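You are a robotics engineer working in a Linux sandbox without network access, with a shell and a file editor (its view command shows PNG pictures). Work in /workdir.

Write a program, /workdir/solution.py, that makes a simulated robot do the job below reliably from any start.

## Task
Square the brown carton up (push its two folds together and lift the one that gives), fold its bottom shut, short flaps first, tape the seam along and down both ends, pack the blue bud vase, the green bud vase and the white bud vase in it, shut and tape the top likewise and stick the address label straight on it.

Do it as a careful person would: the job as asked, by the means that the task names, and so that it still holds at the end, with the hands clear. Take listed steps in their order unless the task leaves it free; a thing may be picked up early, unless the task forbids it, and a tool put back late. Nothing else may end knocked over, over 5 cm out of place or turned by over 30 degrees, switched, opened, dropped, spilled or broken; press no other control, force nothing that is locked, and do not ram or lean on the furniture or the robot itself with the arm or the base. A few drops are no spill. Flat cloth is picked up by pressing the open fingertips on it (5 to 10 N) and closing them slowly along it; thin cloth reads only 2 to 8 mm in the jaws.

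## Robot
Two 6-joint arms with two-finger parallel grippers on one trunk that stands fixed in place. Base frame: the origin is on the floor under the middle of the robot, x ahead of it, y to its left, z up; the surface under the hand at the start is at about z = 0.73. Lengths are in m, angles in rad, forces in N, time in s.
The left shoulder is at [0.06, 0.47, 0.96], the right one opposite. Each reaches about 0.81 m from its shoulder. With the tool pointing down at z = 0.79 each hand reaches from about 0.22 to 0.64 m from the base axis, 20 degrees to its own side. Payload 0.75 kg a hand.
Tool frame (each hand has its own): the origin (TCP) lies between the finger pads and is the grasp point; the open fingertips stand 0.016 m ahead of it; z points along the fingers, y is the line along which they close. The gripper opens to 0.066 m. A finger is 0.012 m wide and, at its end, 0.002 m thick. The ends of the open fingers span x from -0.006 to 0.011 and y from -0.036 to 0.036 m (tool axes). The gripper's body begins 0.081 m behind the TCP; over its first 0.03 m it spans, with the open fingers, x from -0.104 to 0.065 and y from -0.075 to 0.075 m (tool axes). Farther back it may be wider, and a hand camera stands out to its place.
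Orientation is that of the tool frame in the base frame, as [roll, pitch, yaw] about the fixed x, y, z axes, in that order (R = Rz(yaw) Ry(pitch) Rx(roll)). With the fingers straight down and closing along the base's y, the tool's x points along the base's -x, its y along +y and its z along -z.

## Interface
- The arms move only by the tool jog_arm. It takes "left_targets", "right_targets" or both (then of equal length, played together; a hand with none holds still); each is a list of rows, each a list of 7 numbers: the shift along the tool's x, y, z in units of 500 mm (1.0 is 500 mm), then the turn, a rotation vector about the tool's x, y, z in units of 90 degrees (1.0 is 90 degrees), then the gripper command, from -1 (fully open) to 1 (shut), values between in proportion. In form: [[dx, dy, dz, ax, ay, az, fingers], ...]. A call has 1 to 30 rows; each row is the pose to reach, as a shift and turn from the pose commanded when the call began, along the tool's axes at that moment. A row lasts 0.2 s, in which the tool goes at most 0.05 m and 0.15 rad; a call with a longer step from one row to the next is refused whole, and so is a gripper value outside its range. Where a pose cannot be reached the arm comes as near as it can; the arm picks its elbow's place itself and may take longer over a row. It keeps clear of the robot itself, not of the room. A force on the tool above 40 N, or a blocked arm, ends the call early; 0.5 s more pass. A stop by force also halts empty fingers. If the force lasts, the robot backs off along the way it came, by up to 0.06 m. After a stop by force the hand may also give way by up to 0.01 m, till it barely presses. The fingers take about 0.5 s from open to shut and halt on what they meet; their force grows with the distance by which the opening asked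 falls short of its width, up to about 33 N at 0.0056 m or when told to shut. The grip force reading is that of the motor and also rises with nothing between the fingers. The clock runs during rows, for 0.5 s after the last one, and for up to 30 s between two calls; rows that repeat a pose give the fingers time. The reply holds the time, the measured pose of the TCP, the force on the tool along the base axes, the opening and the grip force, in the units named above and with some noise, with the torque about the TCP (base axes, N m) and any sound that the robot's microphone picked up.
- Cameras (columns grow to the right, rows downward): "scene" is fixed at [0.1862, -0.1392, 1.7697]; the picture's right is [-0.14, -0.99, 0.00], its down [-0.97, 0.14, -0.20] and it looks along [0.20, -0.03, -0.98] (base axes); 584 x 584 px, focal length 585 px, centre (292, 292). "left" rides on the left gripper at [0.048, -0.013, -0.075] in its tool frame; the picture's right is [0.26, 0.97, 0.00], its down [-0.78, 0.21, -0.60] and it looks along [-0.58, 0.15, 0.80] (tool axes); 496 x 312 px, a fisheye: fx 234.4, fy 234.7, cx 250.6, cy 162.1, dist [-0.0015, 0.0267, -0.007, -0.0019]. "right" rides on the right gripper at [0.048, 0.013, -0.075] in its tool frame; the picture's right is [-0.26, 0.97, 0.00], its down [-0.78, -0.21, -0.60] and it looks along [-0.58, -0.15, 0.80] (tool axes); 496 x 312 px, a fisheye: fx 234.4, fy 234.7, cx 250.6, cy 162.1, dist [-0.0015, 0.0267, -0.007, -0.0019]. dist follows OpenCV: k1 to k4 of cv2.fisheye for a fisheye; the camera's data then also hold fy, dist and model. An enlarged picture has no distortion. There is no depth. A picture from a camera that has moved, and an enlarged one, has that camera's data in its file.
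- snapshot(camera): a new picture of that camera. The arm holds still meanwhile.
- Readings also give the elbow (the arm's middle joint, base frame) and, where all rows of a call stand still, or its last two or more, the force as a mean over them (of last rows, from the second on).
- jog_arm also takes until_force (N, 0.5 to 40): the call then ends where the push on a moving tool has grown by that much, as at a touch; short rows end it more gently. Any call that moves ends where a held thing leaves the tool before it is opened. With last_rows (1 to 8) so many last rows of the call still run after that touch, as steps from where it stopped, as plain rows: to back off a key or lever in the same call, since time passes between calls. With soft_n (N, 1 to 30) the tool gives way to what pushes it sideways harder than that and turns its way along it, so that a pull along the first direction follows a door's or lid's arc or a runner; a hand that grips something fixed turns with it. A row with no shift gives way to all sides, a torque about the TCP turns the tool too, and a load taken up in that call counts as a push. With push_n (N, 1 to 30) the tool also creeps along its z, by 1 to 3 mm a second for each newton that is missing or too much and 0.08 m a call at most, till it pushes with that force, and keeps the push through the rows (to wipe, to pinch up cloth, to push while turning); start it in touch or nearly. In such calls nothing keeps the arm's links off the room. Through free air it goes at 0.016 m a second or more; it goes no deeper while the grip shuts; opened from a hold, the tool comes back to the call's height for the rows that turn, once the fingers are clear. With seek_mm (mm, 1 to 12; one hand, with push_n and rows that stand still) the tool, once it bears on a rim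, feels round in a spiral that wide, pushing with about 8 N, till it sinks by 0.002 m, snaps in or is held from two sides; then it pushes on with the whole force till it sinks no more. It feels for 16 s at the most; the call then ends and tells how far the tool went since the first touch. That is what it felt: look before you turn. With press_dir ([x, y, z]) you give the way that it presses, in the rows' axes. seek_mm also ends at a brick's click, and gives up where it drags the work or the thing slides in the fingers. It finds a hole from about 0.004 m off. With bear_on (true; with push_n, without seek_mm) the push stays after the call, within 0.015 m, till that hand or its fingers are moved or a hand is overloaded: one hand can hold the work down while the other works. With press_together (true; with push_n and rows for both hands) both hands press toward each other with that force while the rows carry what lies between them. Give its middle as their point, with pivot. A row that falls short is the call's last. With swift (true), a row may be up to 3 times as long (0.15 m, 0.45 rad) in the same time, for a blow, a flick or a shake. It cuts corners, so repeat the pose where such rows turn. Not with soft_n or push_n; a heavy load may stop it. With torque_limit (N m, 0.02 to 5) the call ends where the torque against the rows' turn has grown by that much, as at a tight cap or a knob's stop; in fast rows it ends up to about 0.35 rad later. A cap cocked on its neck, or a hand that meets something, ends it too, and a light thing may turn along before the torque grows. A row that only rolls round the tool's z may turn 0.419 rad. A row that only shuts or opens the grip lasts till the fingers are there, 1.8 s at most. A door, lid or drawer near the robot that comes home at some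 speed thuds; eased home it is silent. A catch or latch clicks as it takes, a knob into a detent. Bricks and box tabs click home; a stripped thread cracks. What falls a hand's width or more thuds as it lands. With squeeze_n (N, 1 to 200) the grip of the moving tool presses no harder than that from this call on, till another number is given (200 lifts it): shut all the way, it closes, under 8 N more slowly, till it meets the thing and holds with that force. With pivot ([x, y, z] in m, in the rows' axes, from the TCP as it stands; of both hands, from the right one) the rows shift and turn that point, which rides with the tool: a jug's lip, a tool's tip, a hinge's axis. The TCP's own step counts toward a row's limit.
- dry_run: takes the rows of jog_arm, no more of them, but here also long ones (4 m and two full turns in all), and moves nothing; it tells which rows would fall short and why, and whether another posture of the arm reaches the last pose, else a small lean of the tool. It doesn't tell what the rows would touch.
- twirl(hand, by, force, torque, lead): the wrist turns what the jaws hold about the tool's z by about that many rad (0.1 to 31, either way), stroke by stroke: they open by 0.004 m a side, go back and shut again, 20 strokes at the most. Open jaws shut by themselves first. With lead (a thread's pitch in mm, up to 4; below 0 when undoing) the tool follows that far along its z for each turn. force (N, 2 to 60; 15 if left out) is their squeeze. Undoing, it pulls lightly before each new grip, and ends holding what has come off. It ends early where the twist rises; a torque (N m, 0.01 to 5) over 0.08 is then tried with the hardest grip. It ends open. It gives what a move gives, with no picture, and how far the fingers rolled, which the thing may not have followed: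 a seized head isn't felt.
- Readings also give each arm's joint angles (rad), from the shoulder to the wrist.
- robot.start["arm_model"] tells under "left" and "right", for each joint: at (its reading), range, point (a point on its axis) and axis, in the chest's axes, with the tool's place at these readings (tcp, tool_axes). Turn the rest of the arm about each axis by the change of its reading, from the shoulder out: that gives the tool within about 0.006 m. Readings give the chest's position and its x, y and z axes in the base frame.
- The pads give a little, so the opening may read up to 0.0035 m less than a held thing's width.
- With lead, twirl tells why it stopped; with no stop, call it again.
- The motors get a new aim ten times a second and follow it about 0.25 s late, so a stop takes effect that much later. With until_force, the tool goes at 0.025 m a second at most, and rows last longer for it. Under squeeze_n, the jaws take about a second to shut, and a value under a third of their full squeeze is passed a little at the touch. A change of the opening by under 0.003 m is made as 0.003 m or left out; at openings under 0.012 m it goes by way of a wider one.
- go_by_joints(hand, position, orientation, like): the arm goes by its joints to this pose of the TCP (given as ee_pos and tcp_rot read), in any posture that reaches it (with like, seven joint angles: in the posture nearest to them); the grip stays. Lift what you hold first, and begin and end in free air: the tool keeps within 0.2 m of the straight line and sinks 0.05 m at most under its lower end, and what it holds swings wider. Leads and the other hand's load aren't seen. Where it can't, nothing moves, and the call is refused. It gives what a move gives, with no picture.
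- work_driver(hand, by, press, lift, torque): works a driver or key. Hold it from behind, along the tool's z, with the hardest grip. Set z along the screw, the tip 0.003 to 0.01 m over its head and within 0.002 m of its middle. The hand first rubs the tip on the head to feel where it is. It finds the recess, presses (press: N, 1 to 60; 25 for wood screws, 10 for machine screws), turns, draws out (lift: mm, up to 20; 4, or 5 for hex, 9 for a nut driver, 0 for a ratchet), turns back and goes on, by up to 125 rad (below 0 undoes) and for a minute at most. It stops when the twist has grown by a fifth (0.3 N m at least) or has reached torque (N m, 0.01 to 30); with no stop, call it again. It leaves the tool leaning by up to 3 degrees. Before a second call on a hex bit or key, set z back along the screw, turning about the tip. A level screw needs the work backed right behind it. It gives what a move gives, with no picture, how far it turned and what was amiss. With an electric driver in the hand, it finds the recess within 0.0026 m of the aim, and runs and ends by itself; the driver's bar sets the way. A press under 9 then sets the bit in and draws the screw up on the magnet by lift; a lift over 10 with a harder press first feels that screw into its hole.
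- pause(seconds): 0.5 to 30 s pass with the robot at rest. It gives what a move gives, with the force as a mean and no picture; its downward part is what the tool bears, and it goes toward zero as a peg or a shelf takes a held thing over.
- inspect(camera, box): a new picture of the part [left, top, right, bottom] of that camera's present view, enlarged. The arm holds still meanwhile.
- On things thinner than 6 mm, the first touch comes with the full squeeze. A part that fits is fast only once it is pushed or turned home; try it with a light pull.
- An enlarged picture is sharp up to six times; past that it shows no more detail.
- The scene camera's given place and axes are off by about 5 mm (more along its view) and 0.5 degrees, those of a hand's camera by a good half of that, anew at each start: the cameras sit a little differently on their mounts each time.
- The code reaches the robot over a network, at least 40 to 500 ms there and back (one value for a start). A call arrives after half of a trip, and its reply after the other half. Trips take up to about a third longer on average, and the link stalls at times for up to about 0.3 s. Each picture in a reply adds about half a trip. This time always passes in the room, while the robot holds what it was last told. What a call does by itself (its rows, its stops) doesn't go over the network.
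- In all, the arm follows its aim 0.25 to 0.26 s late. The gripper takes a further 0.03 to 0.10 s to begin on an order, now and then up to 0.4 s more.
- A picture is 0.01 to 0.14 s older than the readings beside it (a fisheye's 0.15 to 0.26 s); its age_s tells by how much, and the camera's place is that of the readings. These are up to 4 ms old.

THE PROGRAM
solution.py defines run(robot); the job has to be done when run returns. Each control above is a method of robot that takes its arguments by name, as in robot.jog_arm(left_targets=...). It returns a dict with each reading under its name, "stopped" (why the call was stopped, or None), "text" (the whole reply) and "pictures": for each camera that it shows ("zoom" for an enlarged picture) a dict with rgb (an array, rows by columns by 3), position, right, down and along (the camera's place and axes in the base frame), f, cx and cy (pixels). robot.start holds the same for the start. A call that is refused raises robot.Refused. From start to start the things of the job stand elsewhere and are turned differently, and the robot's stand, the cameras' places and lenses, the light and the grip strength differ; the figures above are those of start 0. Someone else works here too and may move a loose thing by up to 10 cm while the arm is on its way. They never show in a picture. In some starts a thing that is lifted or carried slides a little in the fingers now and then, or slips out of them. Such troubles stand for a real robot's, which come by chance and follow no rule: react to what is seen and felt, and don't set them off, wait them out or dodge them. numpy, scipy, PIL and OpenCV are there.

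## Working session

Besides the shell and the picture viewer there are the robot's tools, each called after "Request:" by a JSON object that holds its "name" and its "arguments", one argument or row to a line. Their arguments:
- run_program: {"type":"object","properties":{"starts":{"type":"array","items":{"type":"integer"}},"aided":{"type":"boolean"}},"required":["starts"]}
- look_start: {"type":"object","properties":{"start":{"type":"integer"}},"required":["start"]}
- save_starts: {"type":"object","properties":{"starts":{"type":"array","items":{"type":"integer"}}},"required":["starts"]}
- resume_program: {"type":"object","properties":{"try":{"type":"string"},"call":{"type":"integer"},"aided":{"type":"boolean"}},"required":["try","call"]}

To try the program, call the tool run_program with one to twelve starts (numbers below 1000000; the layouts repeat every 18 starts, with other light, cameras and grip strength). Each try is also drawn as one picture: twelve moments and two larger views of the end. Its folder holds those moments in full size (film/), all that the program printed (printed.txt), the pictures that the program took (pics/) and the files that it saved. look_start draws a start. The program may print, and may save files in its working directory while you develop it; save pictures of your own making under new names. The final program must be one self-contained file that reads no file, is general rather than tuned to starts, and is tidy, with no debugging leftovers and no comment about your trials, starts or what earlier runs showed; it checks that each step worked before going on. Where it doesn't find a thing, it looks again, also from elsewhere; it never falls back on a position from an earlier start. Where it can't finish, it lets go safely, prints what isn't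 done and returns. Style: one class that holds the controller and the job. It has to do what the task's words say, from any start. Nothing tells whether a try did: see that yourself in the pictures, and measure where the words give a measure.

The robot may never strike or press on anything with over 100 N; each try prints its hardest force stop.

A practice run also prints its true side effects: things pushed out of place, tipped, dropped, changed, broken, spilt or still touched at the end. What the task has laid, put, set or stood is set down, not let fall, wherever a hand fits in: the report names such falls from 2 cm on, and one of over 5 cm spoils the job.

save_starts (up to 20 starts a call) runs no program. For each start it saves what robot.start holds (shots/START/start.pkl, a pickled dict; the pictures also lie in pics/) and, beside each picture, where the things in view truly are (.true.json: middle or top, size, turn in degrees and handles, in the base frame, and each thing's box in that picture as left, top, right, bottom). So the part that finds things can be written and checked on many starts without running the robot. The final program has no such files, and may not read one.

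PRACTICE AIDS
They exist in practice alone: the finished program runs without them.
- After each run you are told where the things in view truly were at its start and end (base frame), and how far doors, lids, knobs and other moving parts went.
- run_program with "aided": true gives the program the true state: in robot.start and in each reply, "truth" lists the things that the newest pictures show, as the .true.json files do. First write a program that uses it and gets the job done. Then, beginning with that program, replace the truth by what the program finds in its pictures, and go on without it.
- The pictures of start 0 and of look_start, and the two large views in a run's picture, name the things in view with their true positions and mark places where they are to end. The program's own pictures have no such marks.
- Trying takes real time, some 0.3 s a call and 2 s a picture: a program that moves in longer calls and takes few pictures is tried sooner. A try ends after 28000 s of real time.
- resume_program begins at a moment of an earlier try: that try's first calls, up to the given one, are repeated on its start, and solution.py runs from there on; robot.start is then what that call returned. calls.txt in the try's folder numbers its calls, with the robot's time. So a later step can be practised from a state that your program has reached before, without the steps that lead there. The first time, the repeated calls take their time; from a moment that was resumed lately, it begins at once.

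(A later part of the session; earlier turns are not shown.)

```bash
cd /workdir/src; cat 8_stages.py | sed -n 1,520p
```

```text
    # ------------------------------------------------------------ squaring the carton

    def survey(self):
        """Calibrates and finds all the things."""
        self.measure_flat(6)
        self.find_vases(COLOURS)
        self.find_label()
        self.park('left')
        self.find_gun()
        self.blocks.pop('unknown', None)
        self.board_home = self.board[:2]
        self.edge = min(np.vstack(flat_shape(self.tube[:3]) + board_shape(self.board))[:, 0].min(), 0.295)

    def make_room(self):
        """Where the vases crowd the carton, slides their board a little to the left; never out of its place."""
        def left_to_go():
            return BOARD_SLIDE - norm(self.board[:2] - self.board_home)

        flat = skewed(self.tube, FLAT_SKEW)[:3]
        margin = plan_squaring(flat, self.obstacles(['carton']))[1]
        if left_to_go() < 0.01 or margin > 0.018:
            return
        vases = [block for colour in COLOURS for block in self.blocks[colour]]
        push, gained = plan_push(flat, self.board, left_to_go(), self.obstacles(('carton', 'board', *COLOURS)), vases)
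        self.note('room', margin, push, gained)  # dev
        allowance = 0.01
        for _ in range(2 if gained > margin + 0.002 else 0):
            way = pushing_way(self.board, push[0], left_to_go() - allowance, *push[1:])
            heading = self.board[2]
            self.reach('right', way, WIDE)
            self.settle(0.015, right=way[1])
            self.settle(0.01, right=way[2])
            self.glide(0.005, right=way[3])
            self.glide(0.01, right=way[4:])
            self.park('right')
            self.find_vases(COLOURS)
            self.park('left')
            self.board[2] = heading + wrap(2 * (self.board[2] - heading)) / 2
            self.note('slid', self.board[:2] - self.board_home, (self.board[2] - heading) / DEG)  # dev
            if left_to_go() < 0.005 or abs(self.board[2] - heading) > 15 * DEG:
                return
            allowance = max(allowance - left_to_go(), -0.005)

    def drag_flat(self):
        """Slides the flat carton to where both hands have room to square it."""
        for tries in range(6):
            flat, blocks = skewed(self.tube, FLAT_SKEW)[:3], self.obstacles(['carton'])
            site, margin = plan_squaring(flat, blocks)
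            self.note('margin', min(squaring_margins(flat, flat, blocks)), margin)  # dev
            if min(squaring_margins(flat, flat, blocks)) > min(margin - 0.003 - 0.0015 * tries, 0.015):
                return
            top = 2 * HALF_W * np.sin(self.tube[3])
            self.reach('right', [dragging(flat, top + 0.065), dragging(flat, 0), dragging(site, 0)], WIDE)
            self.settle(0.015, right=dragging(flat, top + 0.03))
            if self.lies_still():
                self.settle(0.01, right=dragging(flat, top + 0.015))
                self.glide(0.004, right=[dragging(flat, 0.0095), (dragging(flat, 0.0095), -6 * Z)])
                self.glide(0.009, right=dragging_way(flat, site))
                self.glide(0.01, right=[dragging(site, 0.0095), dragging(site, top + 0.06)])
                self.note_tube(skewed(site, self.tube[3]))
            self.measure_tube()
            self.note('dragged', flat * [1000, 1000, 1 / DEG], site * [1000, 1000, 1 / DEG], (self.tube[:3] - site) * [1000, 1000, 1 / DEG])  # dev
        raise Trouble('the flat carton could not be brought within reach')

    def open_carton(self):
        """Pushes the two folds together, lifts the right one and bends the carton past square, as it springs back."""
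        G, skew, blocks = floor_frame(self.tube), min(self.tube[3] / DEG, 86), self.obstacles(['carton'])
        roll = max((-90, 90), key=lambda each: leeway('left', backstop_way(G, each), 0, blocks))
        left, right = G, G

        def hands(stop, lift):
            return dict(left=left @ backstop(roll, *stop), right=right @ lifter(*lift))

        def arc(*span):
            angles = np.maximum(np.linspace(*span), skew)
            return dict(left=carry(left, [holding(roll, a) for a in angles]),
                        right=carry(right, [(raising(a), raising_push(a)) for a in angles]))

        def tips():
            return tip_of(self.at('left'), 0.002), tip_of(self.at('right'), 0.002, -WIDE / 2)

        self.reach('left', backstop_way(G, roll), 0)
        self.reach('right', [G @ T for T in [lifter(0.242, 0.1)] + OPENING_POSES], WIDE)
        self.settle(0.015, **hands((-0.112, 0.04), (0.242, 0.04)))
        if not self.lies_still():
            raise Trouble('the flat carton has been moved')
        self.settle(0.015, **hands((-0.112, 0.015), (0.242, 0.015)))
        self.glide(0.005, **hands((-0.112, -0.004), (0.242, -0.001)))
        left, right = (level(*G[:2, 3], tip[2], self.tube[2]) for tip in tips())
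        u, _, height = tip_of(raising(skew), 0.002, -WIDE / 2)
        self.settle(0.01, **hands((-0.115, 0.03), (u + 0.027, height + 0.02)))
        self.settle(0.005, **hands((-0.113, 0.015), (u + 0.022, height + 0.01)))
        self.settle(0.004, **hands((-0.109, 0.0035), (u + 0.012, height + 0.001)))
        self.glide(0.004, **hands((-0.1015, 0.002), (u, height)))
        self.note('touch', apply(inverse(left), tips()[0]), apply(inverse(right), tips()[1]))  # dev
        self.lifted = True
        self.glide(0.004, **arc(2, 2, 1))
        self.glide(0.006, **arc(4, 36, 9))
        self.note('36', apply(inverse(left), tips()[0]), apply(inverse(right), tips()[1]), norm(np.subtract(*tips())))  # dev
        if skew < 30 and abs(norm(np.subtract(*tips())) - 0.315) > 0.009:
            self.glide(0.006, **arc(32, 2, 6))
            self.glide(0.01, **hands((-0.112, 0.004), (0.242, 0.01)))
            raise Trouble('the fold did not give')
        self.glide(0.01, **arc(42, 90, 11))
        self.note_tube(skewed(self.tube, np.pi / 2))
        self.glide(right=carry(right, [(T, raising_push(90)) for T in (raising(90, 87), bending(90))]))
        away = (-0.113, 0.035, 46), (-0.13, 0.11, 50), (-0.26, 0.17)
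        self.glide(0.02, left=[left @ backstop(roll, *spot) for spot in away])
        self.glide(0.01, right=carry(right, [(bending(a), raising_push(a)) for a in range(95, 136, 5)]))
        self.wait(25)
        easing = [(right @ bending(a), -Z * (a - 85) / 6) for a in range(130, 89, -5)]
        self.glide(0.01, right=easing + [right @ bending(90, 0.05)])

    def pinch_flap(self, side):
        self.fingers(side, 0)
        self.note('pinch', self.opening[side])  # dev
        if not 0.0012 < self.opening[side] < 0.01:
            self.fingers(side, WIDE)
            raise Trouble('the flap is not in the fingers')

    def stand_carton(self):
        """Takes the lying carton by the upper flap on the robot's side and stands it on its other end."""
        def merit(hold):
            way = standing_way(self.tube, standing(self.site, self.upright), *hold)
            return (min(leeway('right', filled(way), 0, self.obstacles(['carton'])), 0.025) - 0.0002 * abs(hold[1])
                    + min(leeway('right', way[:4], WIDE, self.blocks['robot']), 0.036) - 0.0004 * hold[2])

        hold = max(itertools.product((-90, 90), (0, 10, -10, 18, -18), (30, 38)), key=merit)
        self.note('hold', hold)  # dev
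        way = standing_way(self.tube, standing(self.site, self.upright), *hold)
        self.reach('right', way, WIDE)
        if not self.lies_still():
            raise Trouble('the lying carton has been moved')
        self.settle(right=way[1])
        self.glide(0.012, right=way[2:4])
        self.pinch_flap('right')
        self.glide(0.02, right=way[4:7])
        self.fingers('right', 0.033)
        self.note_box(self.site, 0, 0)
        self.glide(right=way[7])

    # ------------------------------------------------------------ shutting the flaps

    def bring(self, waypoints, opening=0):
        """Brings both hands to the start of their ways in the carton's frame, coming from above. Gives that frame."""
        frame = standing(self.box, self.upright)
        for side, way in waypoints.items():
            self.reach(side, [above(side, frame @ split(way[0])[0], 0.06)] + carry(frame, way), opening)
        self.settle(0.02, **{side: above(side, frame @ split(way[0])[0], 0.03) for side, way in waypoints.items()})
        frame = self.follow_box()
        self.settle(0.01, **{side: carry(frame, [split(way[0])[0]]) for side, way in waypoints.items()})
        return frame

    def both(self, frame, step, waypoint, *spans):
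        """Glides both hands through a waypoint function's values for each of the arguments in spans."""
        self.glide(step, **{side: carry(frame, [waypoint(side, *np.atleast_1d(each)) for each in spans])
                            for side in SIDES})

    def lift_off(self, *sides, height=0.07):
        self.glide(**{side: shifted(self.goal(side), height * Z) for side in sides or SIDES})

    def spread_flaps(self):
        """Bends the long flaps outward, since the short ones cannot pass them where they lean in."""
        leans = {'left': self.box[4 + BACK] / DEG, 'right': self.box[4 + FRONT] / DEG}
        frame = self.bring({side: [spreading(side, leans[side] + 18), spreading(side, -28)] for side in SIDES},
                           STRADDLE)
        self.glide(0.006, **{side: carry(frame, [spreading(side, leans[side])]) for side in SIDES})
        self.both(frame, 0.006, spreading, -14, -28)
        self.rep('spread')  # dev
        self.wait(6)
        self.both(frame, 0.008, spreading, -14, 9)
        self.lift_off()
        self.note_box(self.box, 0, -7)

    def tuck(self, frame, flap):
        """Bends a short flap far down with one finger; the other, outside the wall, keeps the carton from sliding."""
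        self.glide(grips={'right': TUCKING}, right=carry(frame, [tucking(flap, 0.07, -0.055)]))
        self.settle(0.01, right=carry(frame, [tucking(flap, 0.067, -0.035)]))
        self.glide(0.006, right=carry(frame, [tucking(flap, 0.066, 0, 3), tucking(flap, 0.066, 0.008, 5)]))
        self.glide(0.005, {'right': 0.04}, right=carry(frame, [tucking(flap, 0.066, 0.033, 7, 0.04)]))
        self.rep('tuck')  # dev
        self.wait(20)
        self.glide(0.006, {'right': 0.06}, right=carry(frame, [tucking(flap, 0.054, 0.012, 2, 0.06)]))
        self.glide(0.015, right=carry(frame, [tucking(flap, 0.054, -0.055, 0, 0.06)]))

    def fold_short_flaps(self):
        """Folds both short flaps in together, then bends each far down, so that it springs back only to level."""
        frame = self.bring({side: WORK_POSES[side][side == 'left'] for side in SIDES})
        self.both(frame, 0.008, folding_short, *np.linspace(0, 103, 12))
        self.rep('short')  # dev
        self.wait(4)
        self.glide(0.01, right=carry(frame, [folding_short('right', a)[0] for a in (85, 70, 55, 40)]))
        self.tuck(frame, FAR)
        self.glide(0.01, left=carry(frame, [folding_short('left', a)[0] for a in (85, 70, 55, 40)]))
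        self.glide(left=shifted(self.goal('left'), frame[:3, :3] @ [0.1, -0.03, 0.05]))
        self.tuck(self.follow_box([70, self.box[4 + FRONT] / DEG, 86, self.box[4 + BACK] / DEG]), NEAR)
        self.lift_off('right')
        self.note_box(self.box, 88, -5)

    def fold_long_flaps(self):
        """Folds both long flaps in together and leaves the left hand holding them down."""
        start = min(self.box[4 + FRONT], self.box[4 + BACK], 0) / DEG
        frame = self.bring({side: [folding_long(side, start, 0.015), folding_long(side, 90)] for side in SIDES})
        self.both(frame, 0.008, folding_long, *np.linspace(start, 90, 11))
        self.rep('long')  # dev
        self.wait(6)
        self.glide(left=carry(frame, [holding_down(0, 0, 8), holding_down(0, -10, 8)]))
        self.glide(0.004, {'left': TWO_TIPS}, left=carry(frame, [holding_down(TWO_TIPS, -10, 8)]))
        self.glide(left=carry(frame, [holding_down(TWO_TIPS, 0, 10)]))
        self.rep('two')  # dev
        self.glide(left=carry(frame, [holding_down(TWO_TIPS, 0, 18)]),
                   right=carry(frame, [folding_long('right', 90)[0]]))
        self.glide(right=shifted(self.goal('right'), frame[:3, :3] @ [0, 0.05, 0.07]))
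        self.rep('held')  # dev
        self.note_box(self.box, 90, 90)

    # ------------------------------------------------------------ taping

    def hold_gun(self, grasp):
        self.hold('right', 'gun', 0.4, [-0.11, 0.04, 0], GUN_POINTS, grasp)

    @property
    def grasp(self):
        return self.load['right'].grasp

    def gun_way(self, place, grasp):
        """Postures from above the lying gun down to its handle. The hand may come askew, for its wrist's sake."""
        ways = []
        for skew in np.array([0, 4, -4, 8, -8]) * DEG:
            T = level(*place[:2], GUN_Z, place[2]) @ grasp
            T[:3, :3] = spin(2, skew) @ T[:3, :3]
            qs = easiest('right', [raised(T, height) for height in (0.12, 0.08, 0.04, 0)])
            ways += [] if qs is None else [(min(ease(qs), 0.1) - 0.2 * abs(skew), qs)]
        if not ways:
            raise Trouble('the tape gun is out of reach')
        return max(ways, key=lambda way: way[0])[1]

    def take_gun(self):
        for _ in range(3):
            self.find_gun()
            qs = self.gun_way(self.gun, GUN_GRASP)
            self.travel('right', qs[0], GUN_OPENING)
            self.note('gun q', qs[0], qs[-1], ease(qs))  # dev
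            self.settle(0.02, right=forward('right', qs[2]))
            view = self.true(self.snapshot('right'))
            _, share, hits = refine(view, 'red', gun_shape, self.gun, [0.005, 0.005, 0.03], (0.008, 0.004))
            self.note('gun near', share, hits)  # dev
            if share > 0.5 and hits > 8:
                break
            self.glide(right=forward('right', qs[0]))
        else:
            raise Trouble('the tape gun does not keep still')
        self.settle(0.01, right=forward('right', qs[3]))
        self.fingers('right', 0)
        self.note('handle', self.opening['right'], self.robot.last['right_grasp_force'])  # dev
        self.hold_gun(GUN_GRASP)
        self.gun_home, self.fallen = self.gun if self.gun_home is None else self.gun_home, self.gun
        self.glide(0.012, right=forward('right', qs[0]))
        self.measure_grasp([0.01])

    def put_gun(self):
        """Lays the gun back. Where it has tipped in the fingers, its nose lands first and the table tips it back."""
        qs = self.gun_way(self.gun_home, pose(self.grasp[:3, 3], GUN_GRASP[:3, :3]))
        high, near, _, down = forward('right', qs)
        self.travel('right', qs[0])
        self.settle(0.02, right=near)
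        self.glide(0.005, right=[down, (down, -3 * Z)])
        self.rep('laid')  # dev
        self.glide(right=raised(down, max(self.at('right')[2, 3] - down[2, 3] - 0.003, 0)))
        self.let_go('right', GUN_OPENING)
        self.gun, self.gun_home, self.blocks['gun'] = self.gun_home, None, gun_blocks(self.gun_home)
        self.glide(right=high)

    def measure_grasp(self, slides=(0.002, 0.01)):
        """Finds with the hand's camera how the gun sits in the fingers, where it turns more readily than it slides."""
        view, hand, within = self.true(self.snapshot('right')), self.at('right'), inverse(self.grasp)
        fits = [refine(view, 'red', lambda p: placed(hand @ twist(p) @ within, GUN_RED), np.zeros(6),
                       [slide, 0.002, slide, 0.04, 0.2, 0.12], (0.02, 0.012, 0.006, 0.003)) for slide in slides]
        slip, share, _ = max(fits, key=lambda fit: fit[1] + 0.08 * (fit is fits[0]))
        self.note('slip', slip[:3] * 1000, slip[3:] / DEG, [round(fit[1], 2) for fit in fits])  # dev
        if share < 0.5 or not 0.017 < self.opening['right'] < 0.028:
            raise Trouble('the tape gun is not in the fingers as it should be')
        self.hold_gun(self.grasp @ inverse(twist(slip)))

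    def run_gun(self, step, *spots):
        """Leads the roller through spots: x, height and the handle's angle, then the push along the seam and down."""
        frame, self.heard = standing(self.box, self.upright), []
        waypoints = [(gun_at(*spot[:3]) @ self.grasp, np.array([spot[3], 0, -spot[4]]) if spot[3:] else NO_PUSH)
                     for spot in spots]
        self.glide(step, right=carry(frame, waypoints))
        self.note('gun', np.array(spots[-1]), (inverse(frame) @ self.at('right') @ inverse(self.grasp))[:3, 3] - LONG_H * Z, self.heard)  # dev
        return ' '.join(self.heard)

    def dab(self, end, degrees, heights):
        """Dabs the roller on an end wall, harder at each of the heights, till the roll is heard to unwind.

        It does so briskly, as the gun would yield in the fingers to a slow push. Gives what was heard."""
        for k, height in enumerate(heights):
            clear = (end * (ROLLER_OUT + 0.024), height, degrees)
            self.run_gun(0.012, clear)
            pressed = (end * (ROLLER_OUT - min(0.004 + 0.003 * k, 0.014)), height, degrees, -end * 4.5, 0)
            heard = self.run_gun(0.045, pressed, pressed, clear)
            self.measure_grasp()
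            if 'rip' in heard:
                return heard
        return ''

    def start_tape(self):
        """Sticks the tape's end on the far wall and takes the roller up over the edge.

        Where the end has caught too low and the tape snaps on its way up, it is torn off and started higher."""
        clear, frame = -ROLLER_OUT - 0.024, standing(self.box, self.upright)
        lean = next((degrees for degrees in range(124, 108, -2) if far_elbow(frame, degrees, self.grasp) > 0.95), 108)
        self.note('lean', lean, far_elbow(frame, lean, self.grasp))  # dev
        self.glide(left=(self.goal('left'), -23 * Z))
        for higher in (0, 0.003, 0.008):
            self.run_gun(0.02, (clear, 0, min(lean, 115)))
            if not self.dab(-1, min(lean, 120), np.add(LEG_STARTS, higher)):
                raise Trouble('the tape did not stick to the wall')
            if 'snap' not in self.dab(-1, lean, LEG_TOPS):
                break
            self.run_gun(0.012, (clear - 0.02, 0.075, 105))
        self.glide(left=(self.goal('left'), -18 * Z))
        self.run_gun(0.008, (clear + 0.008, ROLLER_UP + 0.013, 110), (-0.09, ROLLER_UP + 0.011, 88),
                     (-0.09, ROLLER_UP + 0.003, 85))

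    def roll_tape(self, height, stretch):
        """Rolls lightly along the top and presses at each place. Gives the roller's height there, as it was felt."""
        for x, degrees in stretch:
            for force in (6, 8, 10):
                back = (force - 6) / np.tan(degrees * DEG)
                heard = self.run_gun(0.008, (x, height, degrees, 2, 3), (x, height, degrees, -back, force))
                roller = inverse(standing(self.box, self.upright)) @ self.at('right') @ inverse(self.grasp)
                height = np.clip(roller[2, 3] - LONG_H + 0.0005, ROLLER_UP - 0.009, ROLLER_UP + 0.009)
                heard += self.run_gun(0.008, (x, height, degrees, 2, 3))
                if 'snap' in heard:
                    raise Trouble('the tape has torn')
                if 'rip' in heard:
                    break
        return height

    def end_tape(self):
        """Sticks the tape down the near wall and tears it off."""
        self.dab(1, 23, LEG_TOPS)
        self.dab(1, 25, [LEG_MIDDLE])
        self.dab(1, 28, LEG_ENDS)
        self.run_gun(0.012, (0.19, 0.0365, 45))

    def tape_shows(self, view, spots):
        """For spots in a row on the carton's middle line, whether it is redder there than on either side."""
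        view, frame = self.true(view)[0], standing(self.box, self.upright)
        strips = spots[:, None] + np.linspace(-0.004, 0.004, 5)[:, None] * unit(spots[1] - spots[0])

        def redness(y, half):
            patches = strips[:, :, None] + np.linspace(y - half, y + half, 9)[:, None] * Y
            colours = colours_at(view, apply(frame, patches.reshape(-1, 3)))
            return np.log(np.median(colours.reshape(len(spots), -1, 3), axis=1)) @ [1, -1, 0]

        self.note('redder', np.round(100 * (redness(0, 0.016) - np.maximum(redness(-0.042, 0.008), redness(0.042, 0.008)))))  # dev
        return redness(0, 0.016) - np.maximum(redness(-0.042, 0.008), redness(0.042, 0.008)) > 0.035

    def seam_is_taped(self):
        self.park()
        view = self.zoom(standing(self.box, self.upright)[:3, 3], 0.16)
        return self.tape_shows(view, grid(np.linspace(-0.09, 0.09, 19), [0], [LONG_H])).all()

    def end_is_taped(self, side):
        """Looks with a hand at the end wall on its side."""
        frame = standing(self.box, self.upright)
        leg = grid([-SIGN[side] * (HALF_L + CARD)], [0], LONG_H - np.array([0.011, 0.02, 0.029]))
        views = self.tour(side, apply(frame, leg[1]), 0.2, 3, (55, 70, 85, 100), -SIGN[side] * frame[:3, 0])
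        views = self.legs(views, frame, side)  # dev
        taped = any(self.tape_shows(view, leg).all() for view in views)
        self.park(side)
        return taped

    def tape_is_on(self):
        return self.seam_is_taped() and all(map(self.end_is_taped, SIDES))

    def tape_seam(self):
        """Runs the gun up the far wall, along the seam and down the near wall, while the left hand holds the carton."""
        frame = self.follow_box()
        self.reach('right', [frame @ T @ self.grasp for T in TAPE_WAY])
        self.measure_grasp()
        self.start_tape()
        height = self.roll_tape(ROLLER_UP - 0.001, [(-0.09, 85), (-0.05, 85), (-0.01, 85)])
        self.measure_grasp()
        self.glide(left=carry(frame, [holding_down(TWO_TIPS, 0, 0, 0.025)]))
        self.glide(0.02, {'left': 0.016}, left=carry(frame, [holding_aside(-0.053, 0.025)]))
        self.glide(0.008, left=carry(frame, [holding_aside(-0.053), holding_aside(-0.053, 0, 12)]))
        self.rep('aside')  # dev
        height = self.roll_tape(height, [(0.023, 82), (0.057, 69), (0.09, 57)])
        self.run_gun(0.008, *[(0.097, height, 55, *push) for push in ((2, 3), (0, 6), (0, 6), (2, 3))])
        self.measure_grasp()
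        self.run_gun(0.006, (0.097, height, 55, 2, 3), (0.1, height + 0.008, 50),
                     (ROLLER_OUT + 0.02, height + 0.004, 40))
        hop = (-0.053, 0), (-0.053, 0.015), (-0.028, 0.015), (-0.028, 0)
        self.glide(0.008, left=carry(frame, [holding_aside(*spot) for spot in hop]))
        self.glide(left=carry(frame, [holding_aside(-0.028, 0, 17), holding_aside(-0.028, 0, 17, 2)]))
        self.rep('in')  # dev
        self.end_tape()
        self.rep('ended')  # dev
        self.glide(left=carry(frame, [holding_aside(-0.028), holding_aside(-0.03, 0.02), holding_aside(-0.15, 0.08)]))
        self.glide(right=carry(frame, [gun_at(0.12, 0.06, 70, 0.03) @ self.grasp]))
        self.measure_grasp()

    # ------------------------------------------------------------ moving the standing carton

    def clamp(self, y, z, site):
        """Clamps the carton by its end walls and slides it to a site. Gives its frame there."""
        frame = self.bring({side: [clamping(side, y, z, 0.014), clamping(side, y, z)] for side in SIDES})
        self.both(frame, 0.004, clamping, (y, z), (y, z, 0, CLAMP))
        frames = [standing(place, self.upright) for place in np.linspace(self.box[:3], site, 6)]
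        self.glide(0.008, **{side: [carry(each, [clamping(side, y, z, 0, CLAMP)])[0] for each in frames]
                             for side in SIDES})
        self.box[:3] = site
        self.note_carton(box_shape(self.box, self.upright), self.box)
        return frames[-1]

    def tow(self):
        """Draws the carton to its site by a long flap, with whichever hand reaches it best."""
        def margins(hold):
            yield 0.02 - 0.0002 * abs(hold[3]) if abs(self.box[4 + hold[1]]) < 25 * DEG else -1
            yield leeway(hold[0], towing_way(self.box, self.site, self.upright, *hold[1:]), WIDE,
                         self.obstacles(['carton']))

        (side, *hold), margin = best_of(itertools.product(SIDES, (FRONT, BACK), (-90, 90), (0, 18, -18)), margins)
        self.note('tow', side, hold, margin)  # dev
        if margin > -0.005:
            way = towing_way(self.box, self.site, self.upright, *hold)
            self.reach(side, way, WIDE)
            self.settle(0.012, **{side: way[1]})
            self.pinch_flap(side)
            self.glide(0.01, **{side: way[2:-1]})
            self.fingers(side, 0.033)
            self.glide(**{side: way[-1]})
            self.box[:3] = self.site
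            self.find_box()

    def strayed(self, distance, degrees):
        return norm(self.box[:2] - self.site[:2]) > distance or abs(self.box[2] - self.site[2]) > degrees * DEG

    def place_box(self):
        """Measures the standing carton and brings it back to its site. Open at both ends, it is too weak to clamp."""
        self.find_box()
        stiff = self.upright or min(self.box[4 + NEAR], self.box[4 + FAR]) > 70 * DEG
        if self.strayed(0.04, 15) or self.strayed(0.015, 7) and not stiff:
            self.tow()
        if self.strayed(0.012, 5) and stiff:
            z = 0.005 if self.upright else -0.022
            self.both(self.clamp(0, z, self.site), 0.012, clamping, (0, z), (0, z, 0.02), (0, z + 0.1, 0.025))
            self.find_box()

    def lay_down(self):
        """Lifts the carton by two spots near its front wall, so that it turns between them onto its back wall."""
        frame = self.clamp(0.037, -0.005, self.site)
        up, down = ((0.037, -0.005), (0.032, 0.034), (0.012, 0.049)), ((0, 0.037), (-0.021, 0.027), (-0.021, 0.005))
        self.both(frame, 0.005, clamping, *[(y, z, 0, LIFTING_CLAMP) for y, z in up])
        self.wait(5)
        self.both(frame, 0.005, clamping, *[(y, z, 0, LIFTING_CLAMP) for y, z in down])
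        self.both(frame, 0.005, clamping, (-0.027, -0.004, 0, LIFTING_CLAMP), (-0.027, -0.004))
        self.both(frame, 0.008, clamping, (-0.027, 0, 0.02), (-0.02, 0.08, 0.025))
        self.upright = True
        self.note_tube(laid(self.site))

    # ------------------------------------------------------------ packing

    def look_at_vase(self, side, colour):
        """Measures a vase with the camera of the hand that is about to take it."""
        foot = vase_below(*self.true(self.snapshot(side)), self.vases[colour])
        if foot is None:
            raise Trouble(f'the {colour} vase has been moved')
        self.note('vase', colour, (foot - self.vases[colour]) * 1000)  # dev
        self.note_vase(colour, foot)

    def sits_deep(self, side):
        """Whether the hand's camera sees the held vase well between the fingers and not out toward their tips."""
        view = self.true(self.snapshot(side))[0]
        frame = self.at(side) @ inverse(self.load[side].grasp)
        foot = vase_below(view, frame[:3, 3])
        self.note('seat', None if foot is None else 1000 * apply(inverse(frame), foot), self.opening[side])  # dev
        return foot is None or apply(inverse(frame), foot)[0] > -0.005

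    def take_vase(self, side, colour, heading, pitch):
        """Lifts a vase a little by its neck, and takes it anew if it sits badly."""
        def hand(back):
            return vase_frame(self.vases[colour], heading) @ on_neck(pitch, back)

        self.reach(side, [hand(0.06), hand(0)], NECK_OPENING)
        self.look_at_vase(side, colour)
        for tries in range(3):
            self.settle(0.012, **{side: hand(0.027)})
            self.look_at_vase(side, colour)
            self.settle(0.006, **{side: [hand(0.018), shifted(hand(0), -0.0015 * tries * toward(heading))]})
            self.fingers(side, 0, 20)
            self.note('neck', self.opening[side])  # dev
            self.hold(side, colour, 0.1, 0.03 * Z, VASE_POINTS, on_neck(pitch))
            self.glide(0.01, **{side: [raised(hand(0), up) for up in (0.002, 0.005, 0.035)]})
            self.check_vase(side)
            if self.sits_deep(side) or tries == 2:
                return
            self.glide(0.004, **{side: raised(hand(0), 0.002)})
            self.let_go(side, NECK_OPENING)
            self.note_vase(colour, self.vases[colour])

    def check_vase(self, side):
        if not 0.016 < self.opening[side] < 0.026:
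            self.let_go(side, NECK_OPENING)
            raise Trouble('a vase is not in the fingers')

    def set_vase_down(self, side, foot):
        colour, grasp = self.load[side].name, self.load[side].grasp
        pitch = -np.arcsin(grasp[2, 2]) / DEG
        down = vase_frame(foot, best_hold(side, foot, (pitch,), self.obstacles())[0][0]) @ grasp
        self.reach(side, [raised(down, 0.035), down])
        self.check_vase(side)
        self.settle(0.01, **{side: raised(down, 0.012)})
        self.glide(0.004, **{side: raised(down, -0.002)})
        self.let_go(side, NECK_OPENING)
        self.lift_off(side)
```

```bash
cd /workdir/src; sed -n 520,700p 8_stages.py; cat 9_job.py
```

```text
        self.lift_off(side)
        self.note_vase(colour, foot)

    def relay(self, colour, pitches):
        """Has the left hand bring a vase within the right one's reach."""
        foot, blocks = self.vases[colour], self.obstacles([colour])
        (heading, pitch), _ = best_hold('left', foot, (80, 70, 60), blocks)
        spot, margin = plan_relay(pitch, pitches, self.blocks['board'][0], self.edge, blocks)
        self.note('relay', spot, margin)  # dev
        if margin < 0:
            raise Trouble(f'there is no room to hand the {colour} vase on')
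        self.take_vase('left', colour, heading, pitch)
        self.set_vase_down('left', spot)
        self.park('left')

    def pack_vase(self, colour):
        slot = SLOTS[COLOURS.index(colour)]
        (heading, pitch), margin = best_hold('right', self.vases[colour], slot[2], self.obstacles([colour]))
        if margin < 0.01:
            self.relay(colour, slot[2])
            (heading, pitch), _ = best_hold('right', self.vases[colour], slot[2], self.obstacles([colour]))
        self.take_vase('right', colour, heading, pitch)

        def way(skew):
            return [standing(self.box, True) @ T @ on_neck(pitch) for T in packing_way(slot, skew)]

        skew = max((0, -5, 5, -10, 10),
                   key=lambda each: min(ease(easiest('right', way(each))), 0.15) - 0.002 * abs(each))
        self.reach('right', way(skew))
        self.check_vase('right')
        self.follow_box()
        self.settle(0.012, right=way(skew)[1:3])
        self.glide(0.005, right=way(skew)[3:])
        self.rep('down')  # dev
        self.let_go('right', 0.036)
        inward = -0.01 * np.sign(slot[0][0]) * toward(self.box[2])
        self.glide(0.01, right=[raised(way(skew)[-1], 0.02), shifted(way(skew)[2], inward)])
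        self.lift_off('right', height=0.08)

    def is_packed(self, colour):
        """Looks down into the carton for a patch of a vase's glaze."""
        frame = standing(self.box, True)
        spots = apply(frame, grid(np.arange(-0.08, 0.081, 0.005), np.arange(-0.045, 0.046, 0.005), [0]))
        for view in self.tour('right', frame[:3, 3], 0.27, 3, (65, 80, 95, 110), cone=16):
            view = self.true(view)[0]
            glaze = np.nan_to_num(sample(view['maps'][colour], project(view, spots[:, None] + 0.014 * RING)))
            self.note('packed', colour, [round(float(np.nan_to_num(sample(view['maps'][c], project(view, spots[:, None] + 0.014 * RING))).mean(axis=1).max()), 2) for c in COLOURS])  # dev
            if glaze.mean(axis=1).max() > 0.65:
                return True
        return False

    # ------------------------------------------------------------ the label

    def label_hold(self):
        """The skew with which the left hand takes the label and the pitch with which it lays it on."""
        def margins(hold):
            yield 0.0236 - 0.0001 * sum(hold)
            peeling = carry(level(*self.label[:2], LABEL_Z, self.label[2]), peeling_way(hold[0]))
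            yield leeway('left', peeling, LABEL_OPENING, self.obstacles(['feeder']) + [TABLE_BLOCK])
            sticking = carry(standing(self.box, True) @ LABEL_PLACE, sticking_way(*hold))
            yield leeway('left', sticking, 0, self.obstacles(['carton']))

        return best_of(itertools.product((0, 15, 30, 45), (36, 48)), margins)[0]

    def take_label(self):
        """Pinches the end that stands out from the feeder and peels the label off."""
        self.find_label()
        self.peeling = self.label_hold()
        way = [level(*self.label[:2], LABEL_Z, self.label[2]) @ T for T in peeling_way(self.peeling[0])]
        self.reach('left', way, LABEL_OPENING)
        views = self.true(self.snapshot('left'), self.zoom([*self.label[:2], LABEL_Z], 0.12))
        now, share, _ = refine(views, 'paper', label_shape, self.label, [0.01, 0.01, 0.05], (0.01, 0.005, 0.003))
        self.note('label near', self.peeling, (now - self.label) * [1000, 1000, 1 / DEG], share)  # dev
        if share < 0.25 or norm(now[:2] - self.label[:2]) > 0.007:
            raise Trouble('the label has been moved')
        self.settle(0.01, left=way[1])
        self.glide(0.002, {'left': 0}, left=way[2])
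        self.fingers('left', 0)
        self.glide(0.006, left=way[3:])
        corners = held_label_shape([LABEL_HALF[0], 0, 0, 35 * DEG, 0])[0]
        self.hold('left', 'label', 0, 0 * Z, corners, on_label(self.peeling[0], 28, 35))

    def put_label_back(self):
        way = [level(*self.label[:2], LABEL_Z, self.label[2]) @ T for T in peeling_way(self.peeling[0])[::-1]]
        self.reach('left', way)
        self.glide(0.006, left=way[1:4])
        self.let_go('left', LABEL_OPENING)
        self.glide(0.006, left=way[4:])
        self.park('left')

    def aim_label(self, place, lean):
        """Where to bring the label that hangs over its place, given how the cameras see it sit in the fingers."""
        def fit(views):
            found, share, _ = refine(views, 'paper', held_label_shape, guess, [0.01, 0.01, 0.1, 0.1, 0.003],
                                     (0.015, 0.008, 0.004, 0.003))
            self.note('label', (found - guess) * [1000, 1000, 1 / DEG, 1 / DEG, 1000], share)  # dev
            return found if share > 0.4 else None

        end = apply(place, LABEL_HALF * X)
        found = guess = [*end[:2], bearing(place[:3, 0]), lean * DEG, end[2] + 0.01]
        with suppress(*[Trouble] * self.retrying):
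            tour = self.tour('right', end, 0.2, 3, (50, 65), unit(place[:3, 0] + Z))
            found = self.search('the held label', end, 0.12, tour, fit)
        return level(*end, guess[2]) @ inverse(level(*found[:2], end[2], found[2])) @ place

    def lay_label(self):
        """Lays the label down on the carton and has the right hand pin it while the left one lets go."""
        skew, pitch = self.peeling
        self.reach('left', carry(standing(self.box, True) @ LABEL_PLACE, sticking_way(skew, pitch)))
        place = self.follow_box() @ LABEL_PLACE
        self.settle(0.01, left=place @ on_label(skew, pitch, pitch + 7, 0, 0.01))
        way = self.aim_label(place, pitch + 7) @ np.array(sticking_way(skew, pitch))
        self.reach('right', carry(place, [pressing(0.13, 0, 0.06), pressing(-0.04, 0)]), 0)
        self.settle(0.02, right=place @ pressing(0.04, 0, 0.05)[0])
        self.settle(0.004, left=raised(way[1], 0.01))
        self.glide(0.004, left=list(way[1:5]))
        self.press(place, [(0.036, 0), (0.01, 0)])
        self.glide(0.01, right=carry(place, [pressing(0.01, 0, 0.006), pressing(0.01, 0), pressing(0.01, 0, 0, 7)]))
        self.let_go('left', 0.008)
        self.glide(0.004, left=way[5])
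        self.glide(left=raised(shifted(way[5], -0.04 * way[5][:3, 2]), 0.04))
        self.glide(0.01, right=carry(place, [pressing(0.01, 0), pressing(0.01, 0, 0.03)]))
        self.park('left')

    def smooth_label(self):
        place = standing(self.box, True) @ LABEL_PLACE
        if norm(tip_of(self.goal('right')) - place[:3, 3]) > 0.05:
            self.reach('right', carry(place, [pressing(0, 0, 0.04), pressing(-0.04, 0), pressing(0.04, 0)]), 0)
        self.press(place, itertools.product((-0.024, -0.043, 0, 0.022, 0.043), (0, -0.021, 0.021)))
        self.lift_off('right')

    def label_turn(self):
        """By how much the label on the carton is turned from the seam; None if it is not seen there."""
        place = standing(self.box, True) @ LABEL_PLACE
        views = [*self.tour('left', place[:3, 3], 0.25, 1, (55, 70), cone=40)]
        self.park()
        views.append(self.zoom(place[:3, 3], 0.14))
        shape, guess = partial(label_shape, height=place[2, 3]), [*place[:2, 3], self.box[2]]
        start, score = seek(self.true(*views), 'paper', shape, guess, 0.025, np.arange(-20, 21, 4) * DEG, 0.003)
        found, share, _ = refine(self.true(*views), 'paper', shape, start, [0.02, 0.02, 0.1], (0.004, 0.003))
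        self.note('label on', (found - guess) * [1000, 1000, 1 / DEG], score, share)  # dev
        return abs(found[2] - self.box[2]) if score > 0.18 and share > 0.4 else None

    def press(self, frame, spots):
        for x, y in spots:
            down = [pressing(x, y, 0.012), pressing(x, y), pressing(x, y, 0, 7)]
            self.glide(0.012, right=carry(frame, down + down[::-1]))

    # ------------------------------------------------------------ the job

    def square(self):
        """Opens the flat carton into a square tube that lies on a long wall."""
        if self.retrying:
            self.measure_tube()
        if abs(self.tube[3] - np.pi / 2) > 8 * DEG:
            self.make_room()
            self.drag_flat()
            self.open_carton()
            self.find_tube()
        if abs(self.tube[3] - np.pi / 2) > 8 * DEG:
            raise Trouble('the carton is not square')

    def stand(self):
        """Stands the tube, bottom up, where both hands can work on it."""
        self.site = plan_work(self.obstacles(['carton']), self.edge)[0]
        self.note('site', self.site, min(work_margins(self.site, self.obstacles(['carton']), self.edge)))  # dev
        if self.retrying:
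            self.find_carton(False)
        if not self.stands:
            self.stand_carton()
        self.find_box()

    def spread(self, lean=-6):
        """Bends the long flaps outward unless both already lean by so many degrees."""
        self.place_box()
        if max(self.box[4 + FRONT], self.box[4 + BACK]) > lean * DEG:
            self.spread_flaps()
            self.find_box()

    def shut_short(self):
        """Folds the short flaps in and checks that they stay down."""
        self.spread(-1)
        self.fold_short_flaps()
        self.find_box()
        if min(self.box[4 + NEAR], self.box[4 + FAR]) < 76 * DEG:
            raise Trouble('a short flap stands too high')

    def shut_and_tape(self):
        """Folds the long flaps in, tapes them and checks the seam and both ends."""
        self.place_box()
        if self.retrying and self.tape_is_on():
            return
        self.fold_long_flaps()
        self.take_gun()
        self.tape_seam()
        self.put_gun()
        self.find_box()
        if not self.tape_is_on():
            raise Trouble('the tape does not cover the seam and both ends')

    def turn(self):
        """Turns the carton onto its shut bottom, by way of its back wall."""
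        if self.retrying:
            self.find_carton(True)
        if not self.upright:
            self.find_box()
            self.lay_down()
            self.find_tube()
        if not self.stands:
            self.stand_carton()
        self.find_box()

    def pack(self, colour):
        """Sets a vase into the carton and checks that it is there."""
        self.place_box()
        if not (self.retrying and self.is_packed(colour)):
            self.park()
            self.find_vases(list(self.vases))
            self.park()
            self.pack_vase(colour)
            if not self.is_packed(colour):
                raise Trouble(f'the {colour} vase was not seen in the carton')
        del self.vases[colour]
        self.blocks.pop(colour, None)

    def stick_label(self):
        """Sticks the label on a long top flap and checks that it lies straight."""
        if self.load['left'].name == 'label':
            self.find_box()
        else:
            self.place_box()
            if not self.retrying or self.label_turn() is None:
                self.take_label()
        if self.load['left'].name == 'label':
            self.lay_label()
        self.smooth_label()
        self.find_box()
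        turn = self.label_turn()
        if turn is None or turn > 5 * DEG:
            raise Trouble('the label does not lie straight on the carton')

    def return_gun(self):
        """Lays the gun back if it is not in its place, and takes the hands clear."""
        if self.gun_home is not None:
            self.take_gun()
            self.put_gun()
        self.park()

    def recover(self):
        """Takes the hands clear of the work and puts back what they hold."""
        for side in ('right', 'left'):
            now = self.goal(side)
            back = shifted(now, -0.04 * now[:3, 2] * (now[2, 2] > -0.77 and not self.load[side].name))
            for rise in (0.09, 0.05, 0.02) if now[2, 3] < 0.97 else ():
                try:
                    self.glide(0.015, **{side: [back, raised(back, rise)]})
                    break
                except Trouble:
                    continue
        for side in SIDES:
            if self.load[side].name == 'gun':
                self.put_gun()
            elif self.load[side].name in COLOURS:
                self.set_vase_down(side, self.vases[self.load[side].name])
        self.park()

    def gets_clear(self):
        """Tries a few times to recover. Tells whether that worked."""
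        for _ in range(4):
            with suppress(Trouble, self.robot.Refused):
                self.recover()
                return True
        return False

    def attempt(self, name, step):
        """Does a step, and again after trouble. Tells whether it got done."""
        for tries in range(4):
            self.retrying = tries > 0
            try:
                self.keep_watch()
                step()
                return True
            except Exception as trouble:
                print(f'Trouble with {name}: {trouble}.')
                if not self.gets_clear():
                    break
        if self.load['left'].name == 'label':
            with suppress(Trouble, self.robot.Refused):
                self.put_label_back()
        return False

    def steps(self):
        return [('looking round', self.survey),
                ('squaring the carton', self.square),
                ('standing the carton', self.stand),
                ('spreading the bottom flaps', self.spread),
                ('folding the short bottom flaps', self.shut_short),
                ('shutting and taping the bottom', self.shut_and_tape),
                ('turning the carton over', self.turn),
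                ('spreading the top flaps', self.spread),
                *[(f'packing the {colour} vase', partial(self.pack, colour)) for colour in COLOURS],
                ('folding the short top flaps', self.shut_short),
                ('shutting and taping the top', self.shut_and_tape),
                ('sticking the label on', self.stick_label),
                ('laying the tape gun back', self.return_gun)]

    def work(self, first=0):
        steps = self.steps()
        for k, (name, step) in list(enumerate(steps))[first:]:
            if not self.attempt(name, step):
                print('Not done: ' + ', '.join(name for name, _ in steps[k:]) + '.')
                return
        print('The carton is packed, taped and labelled.')
```

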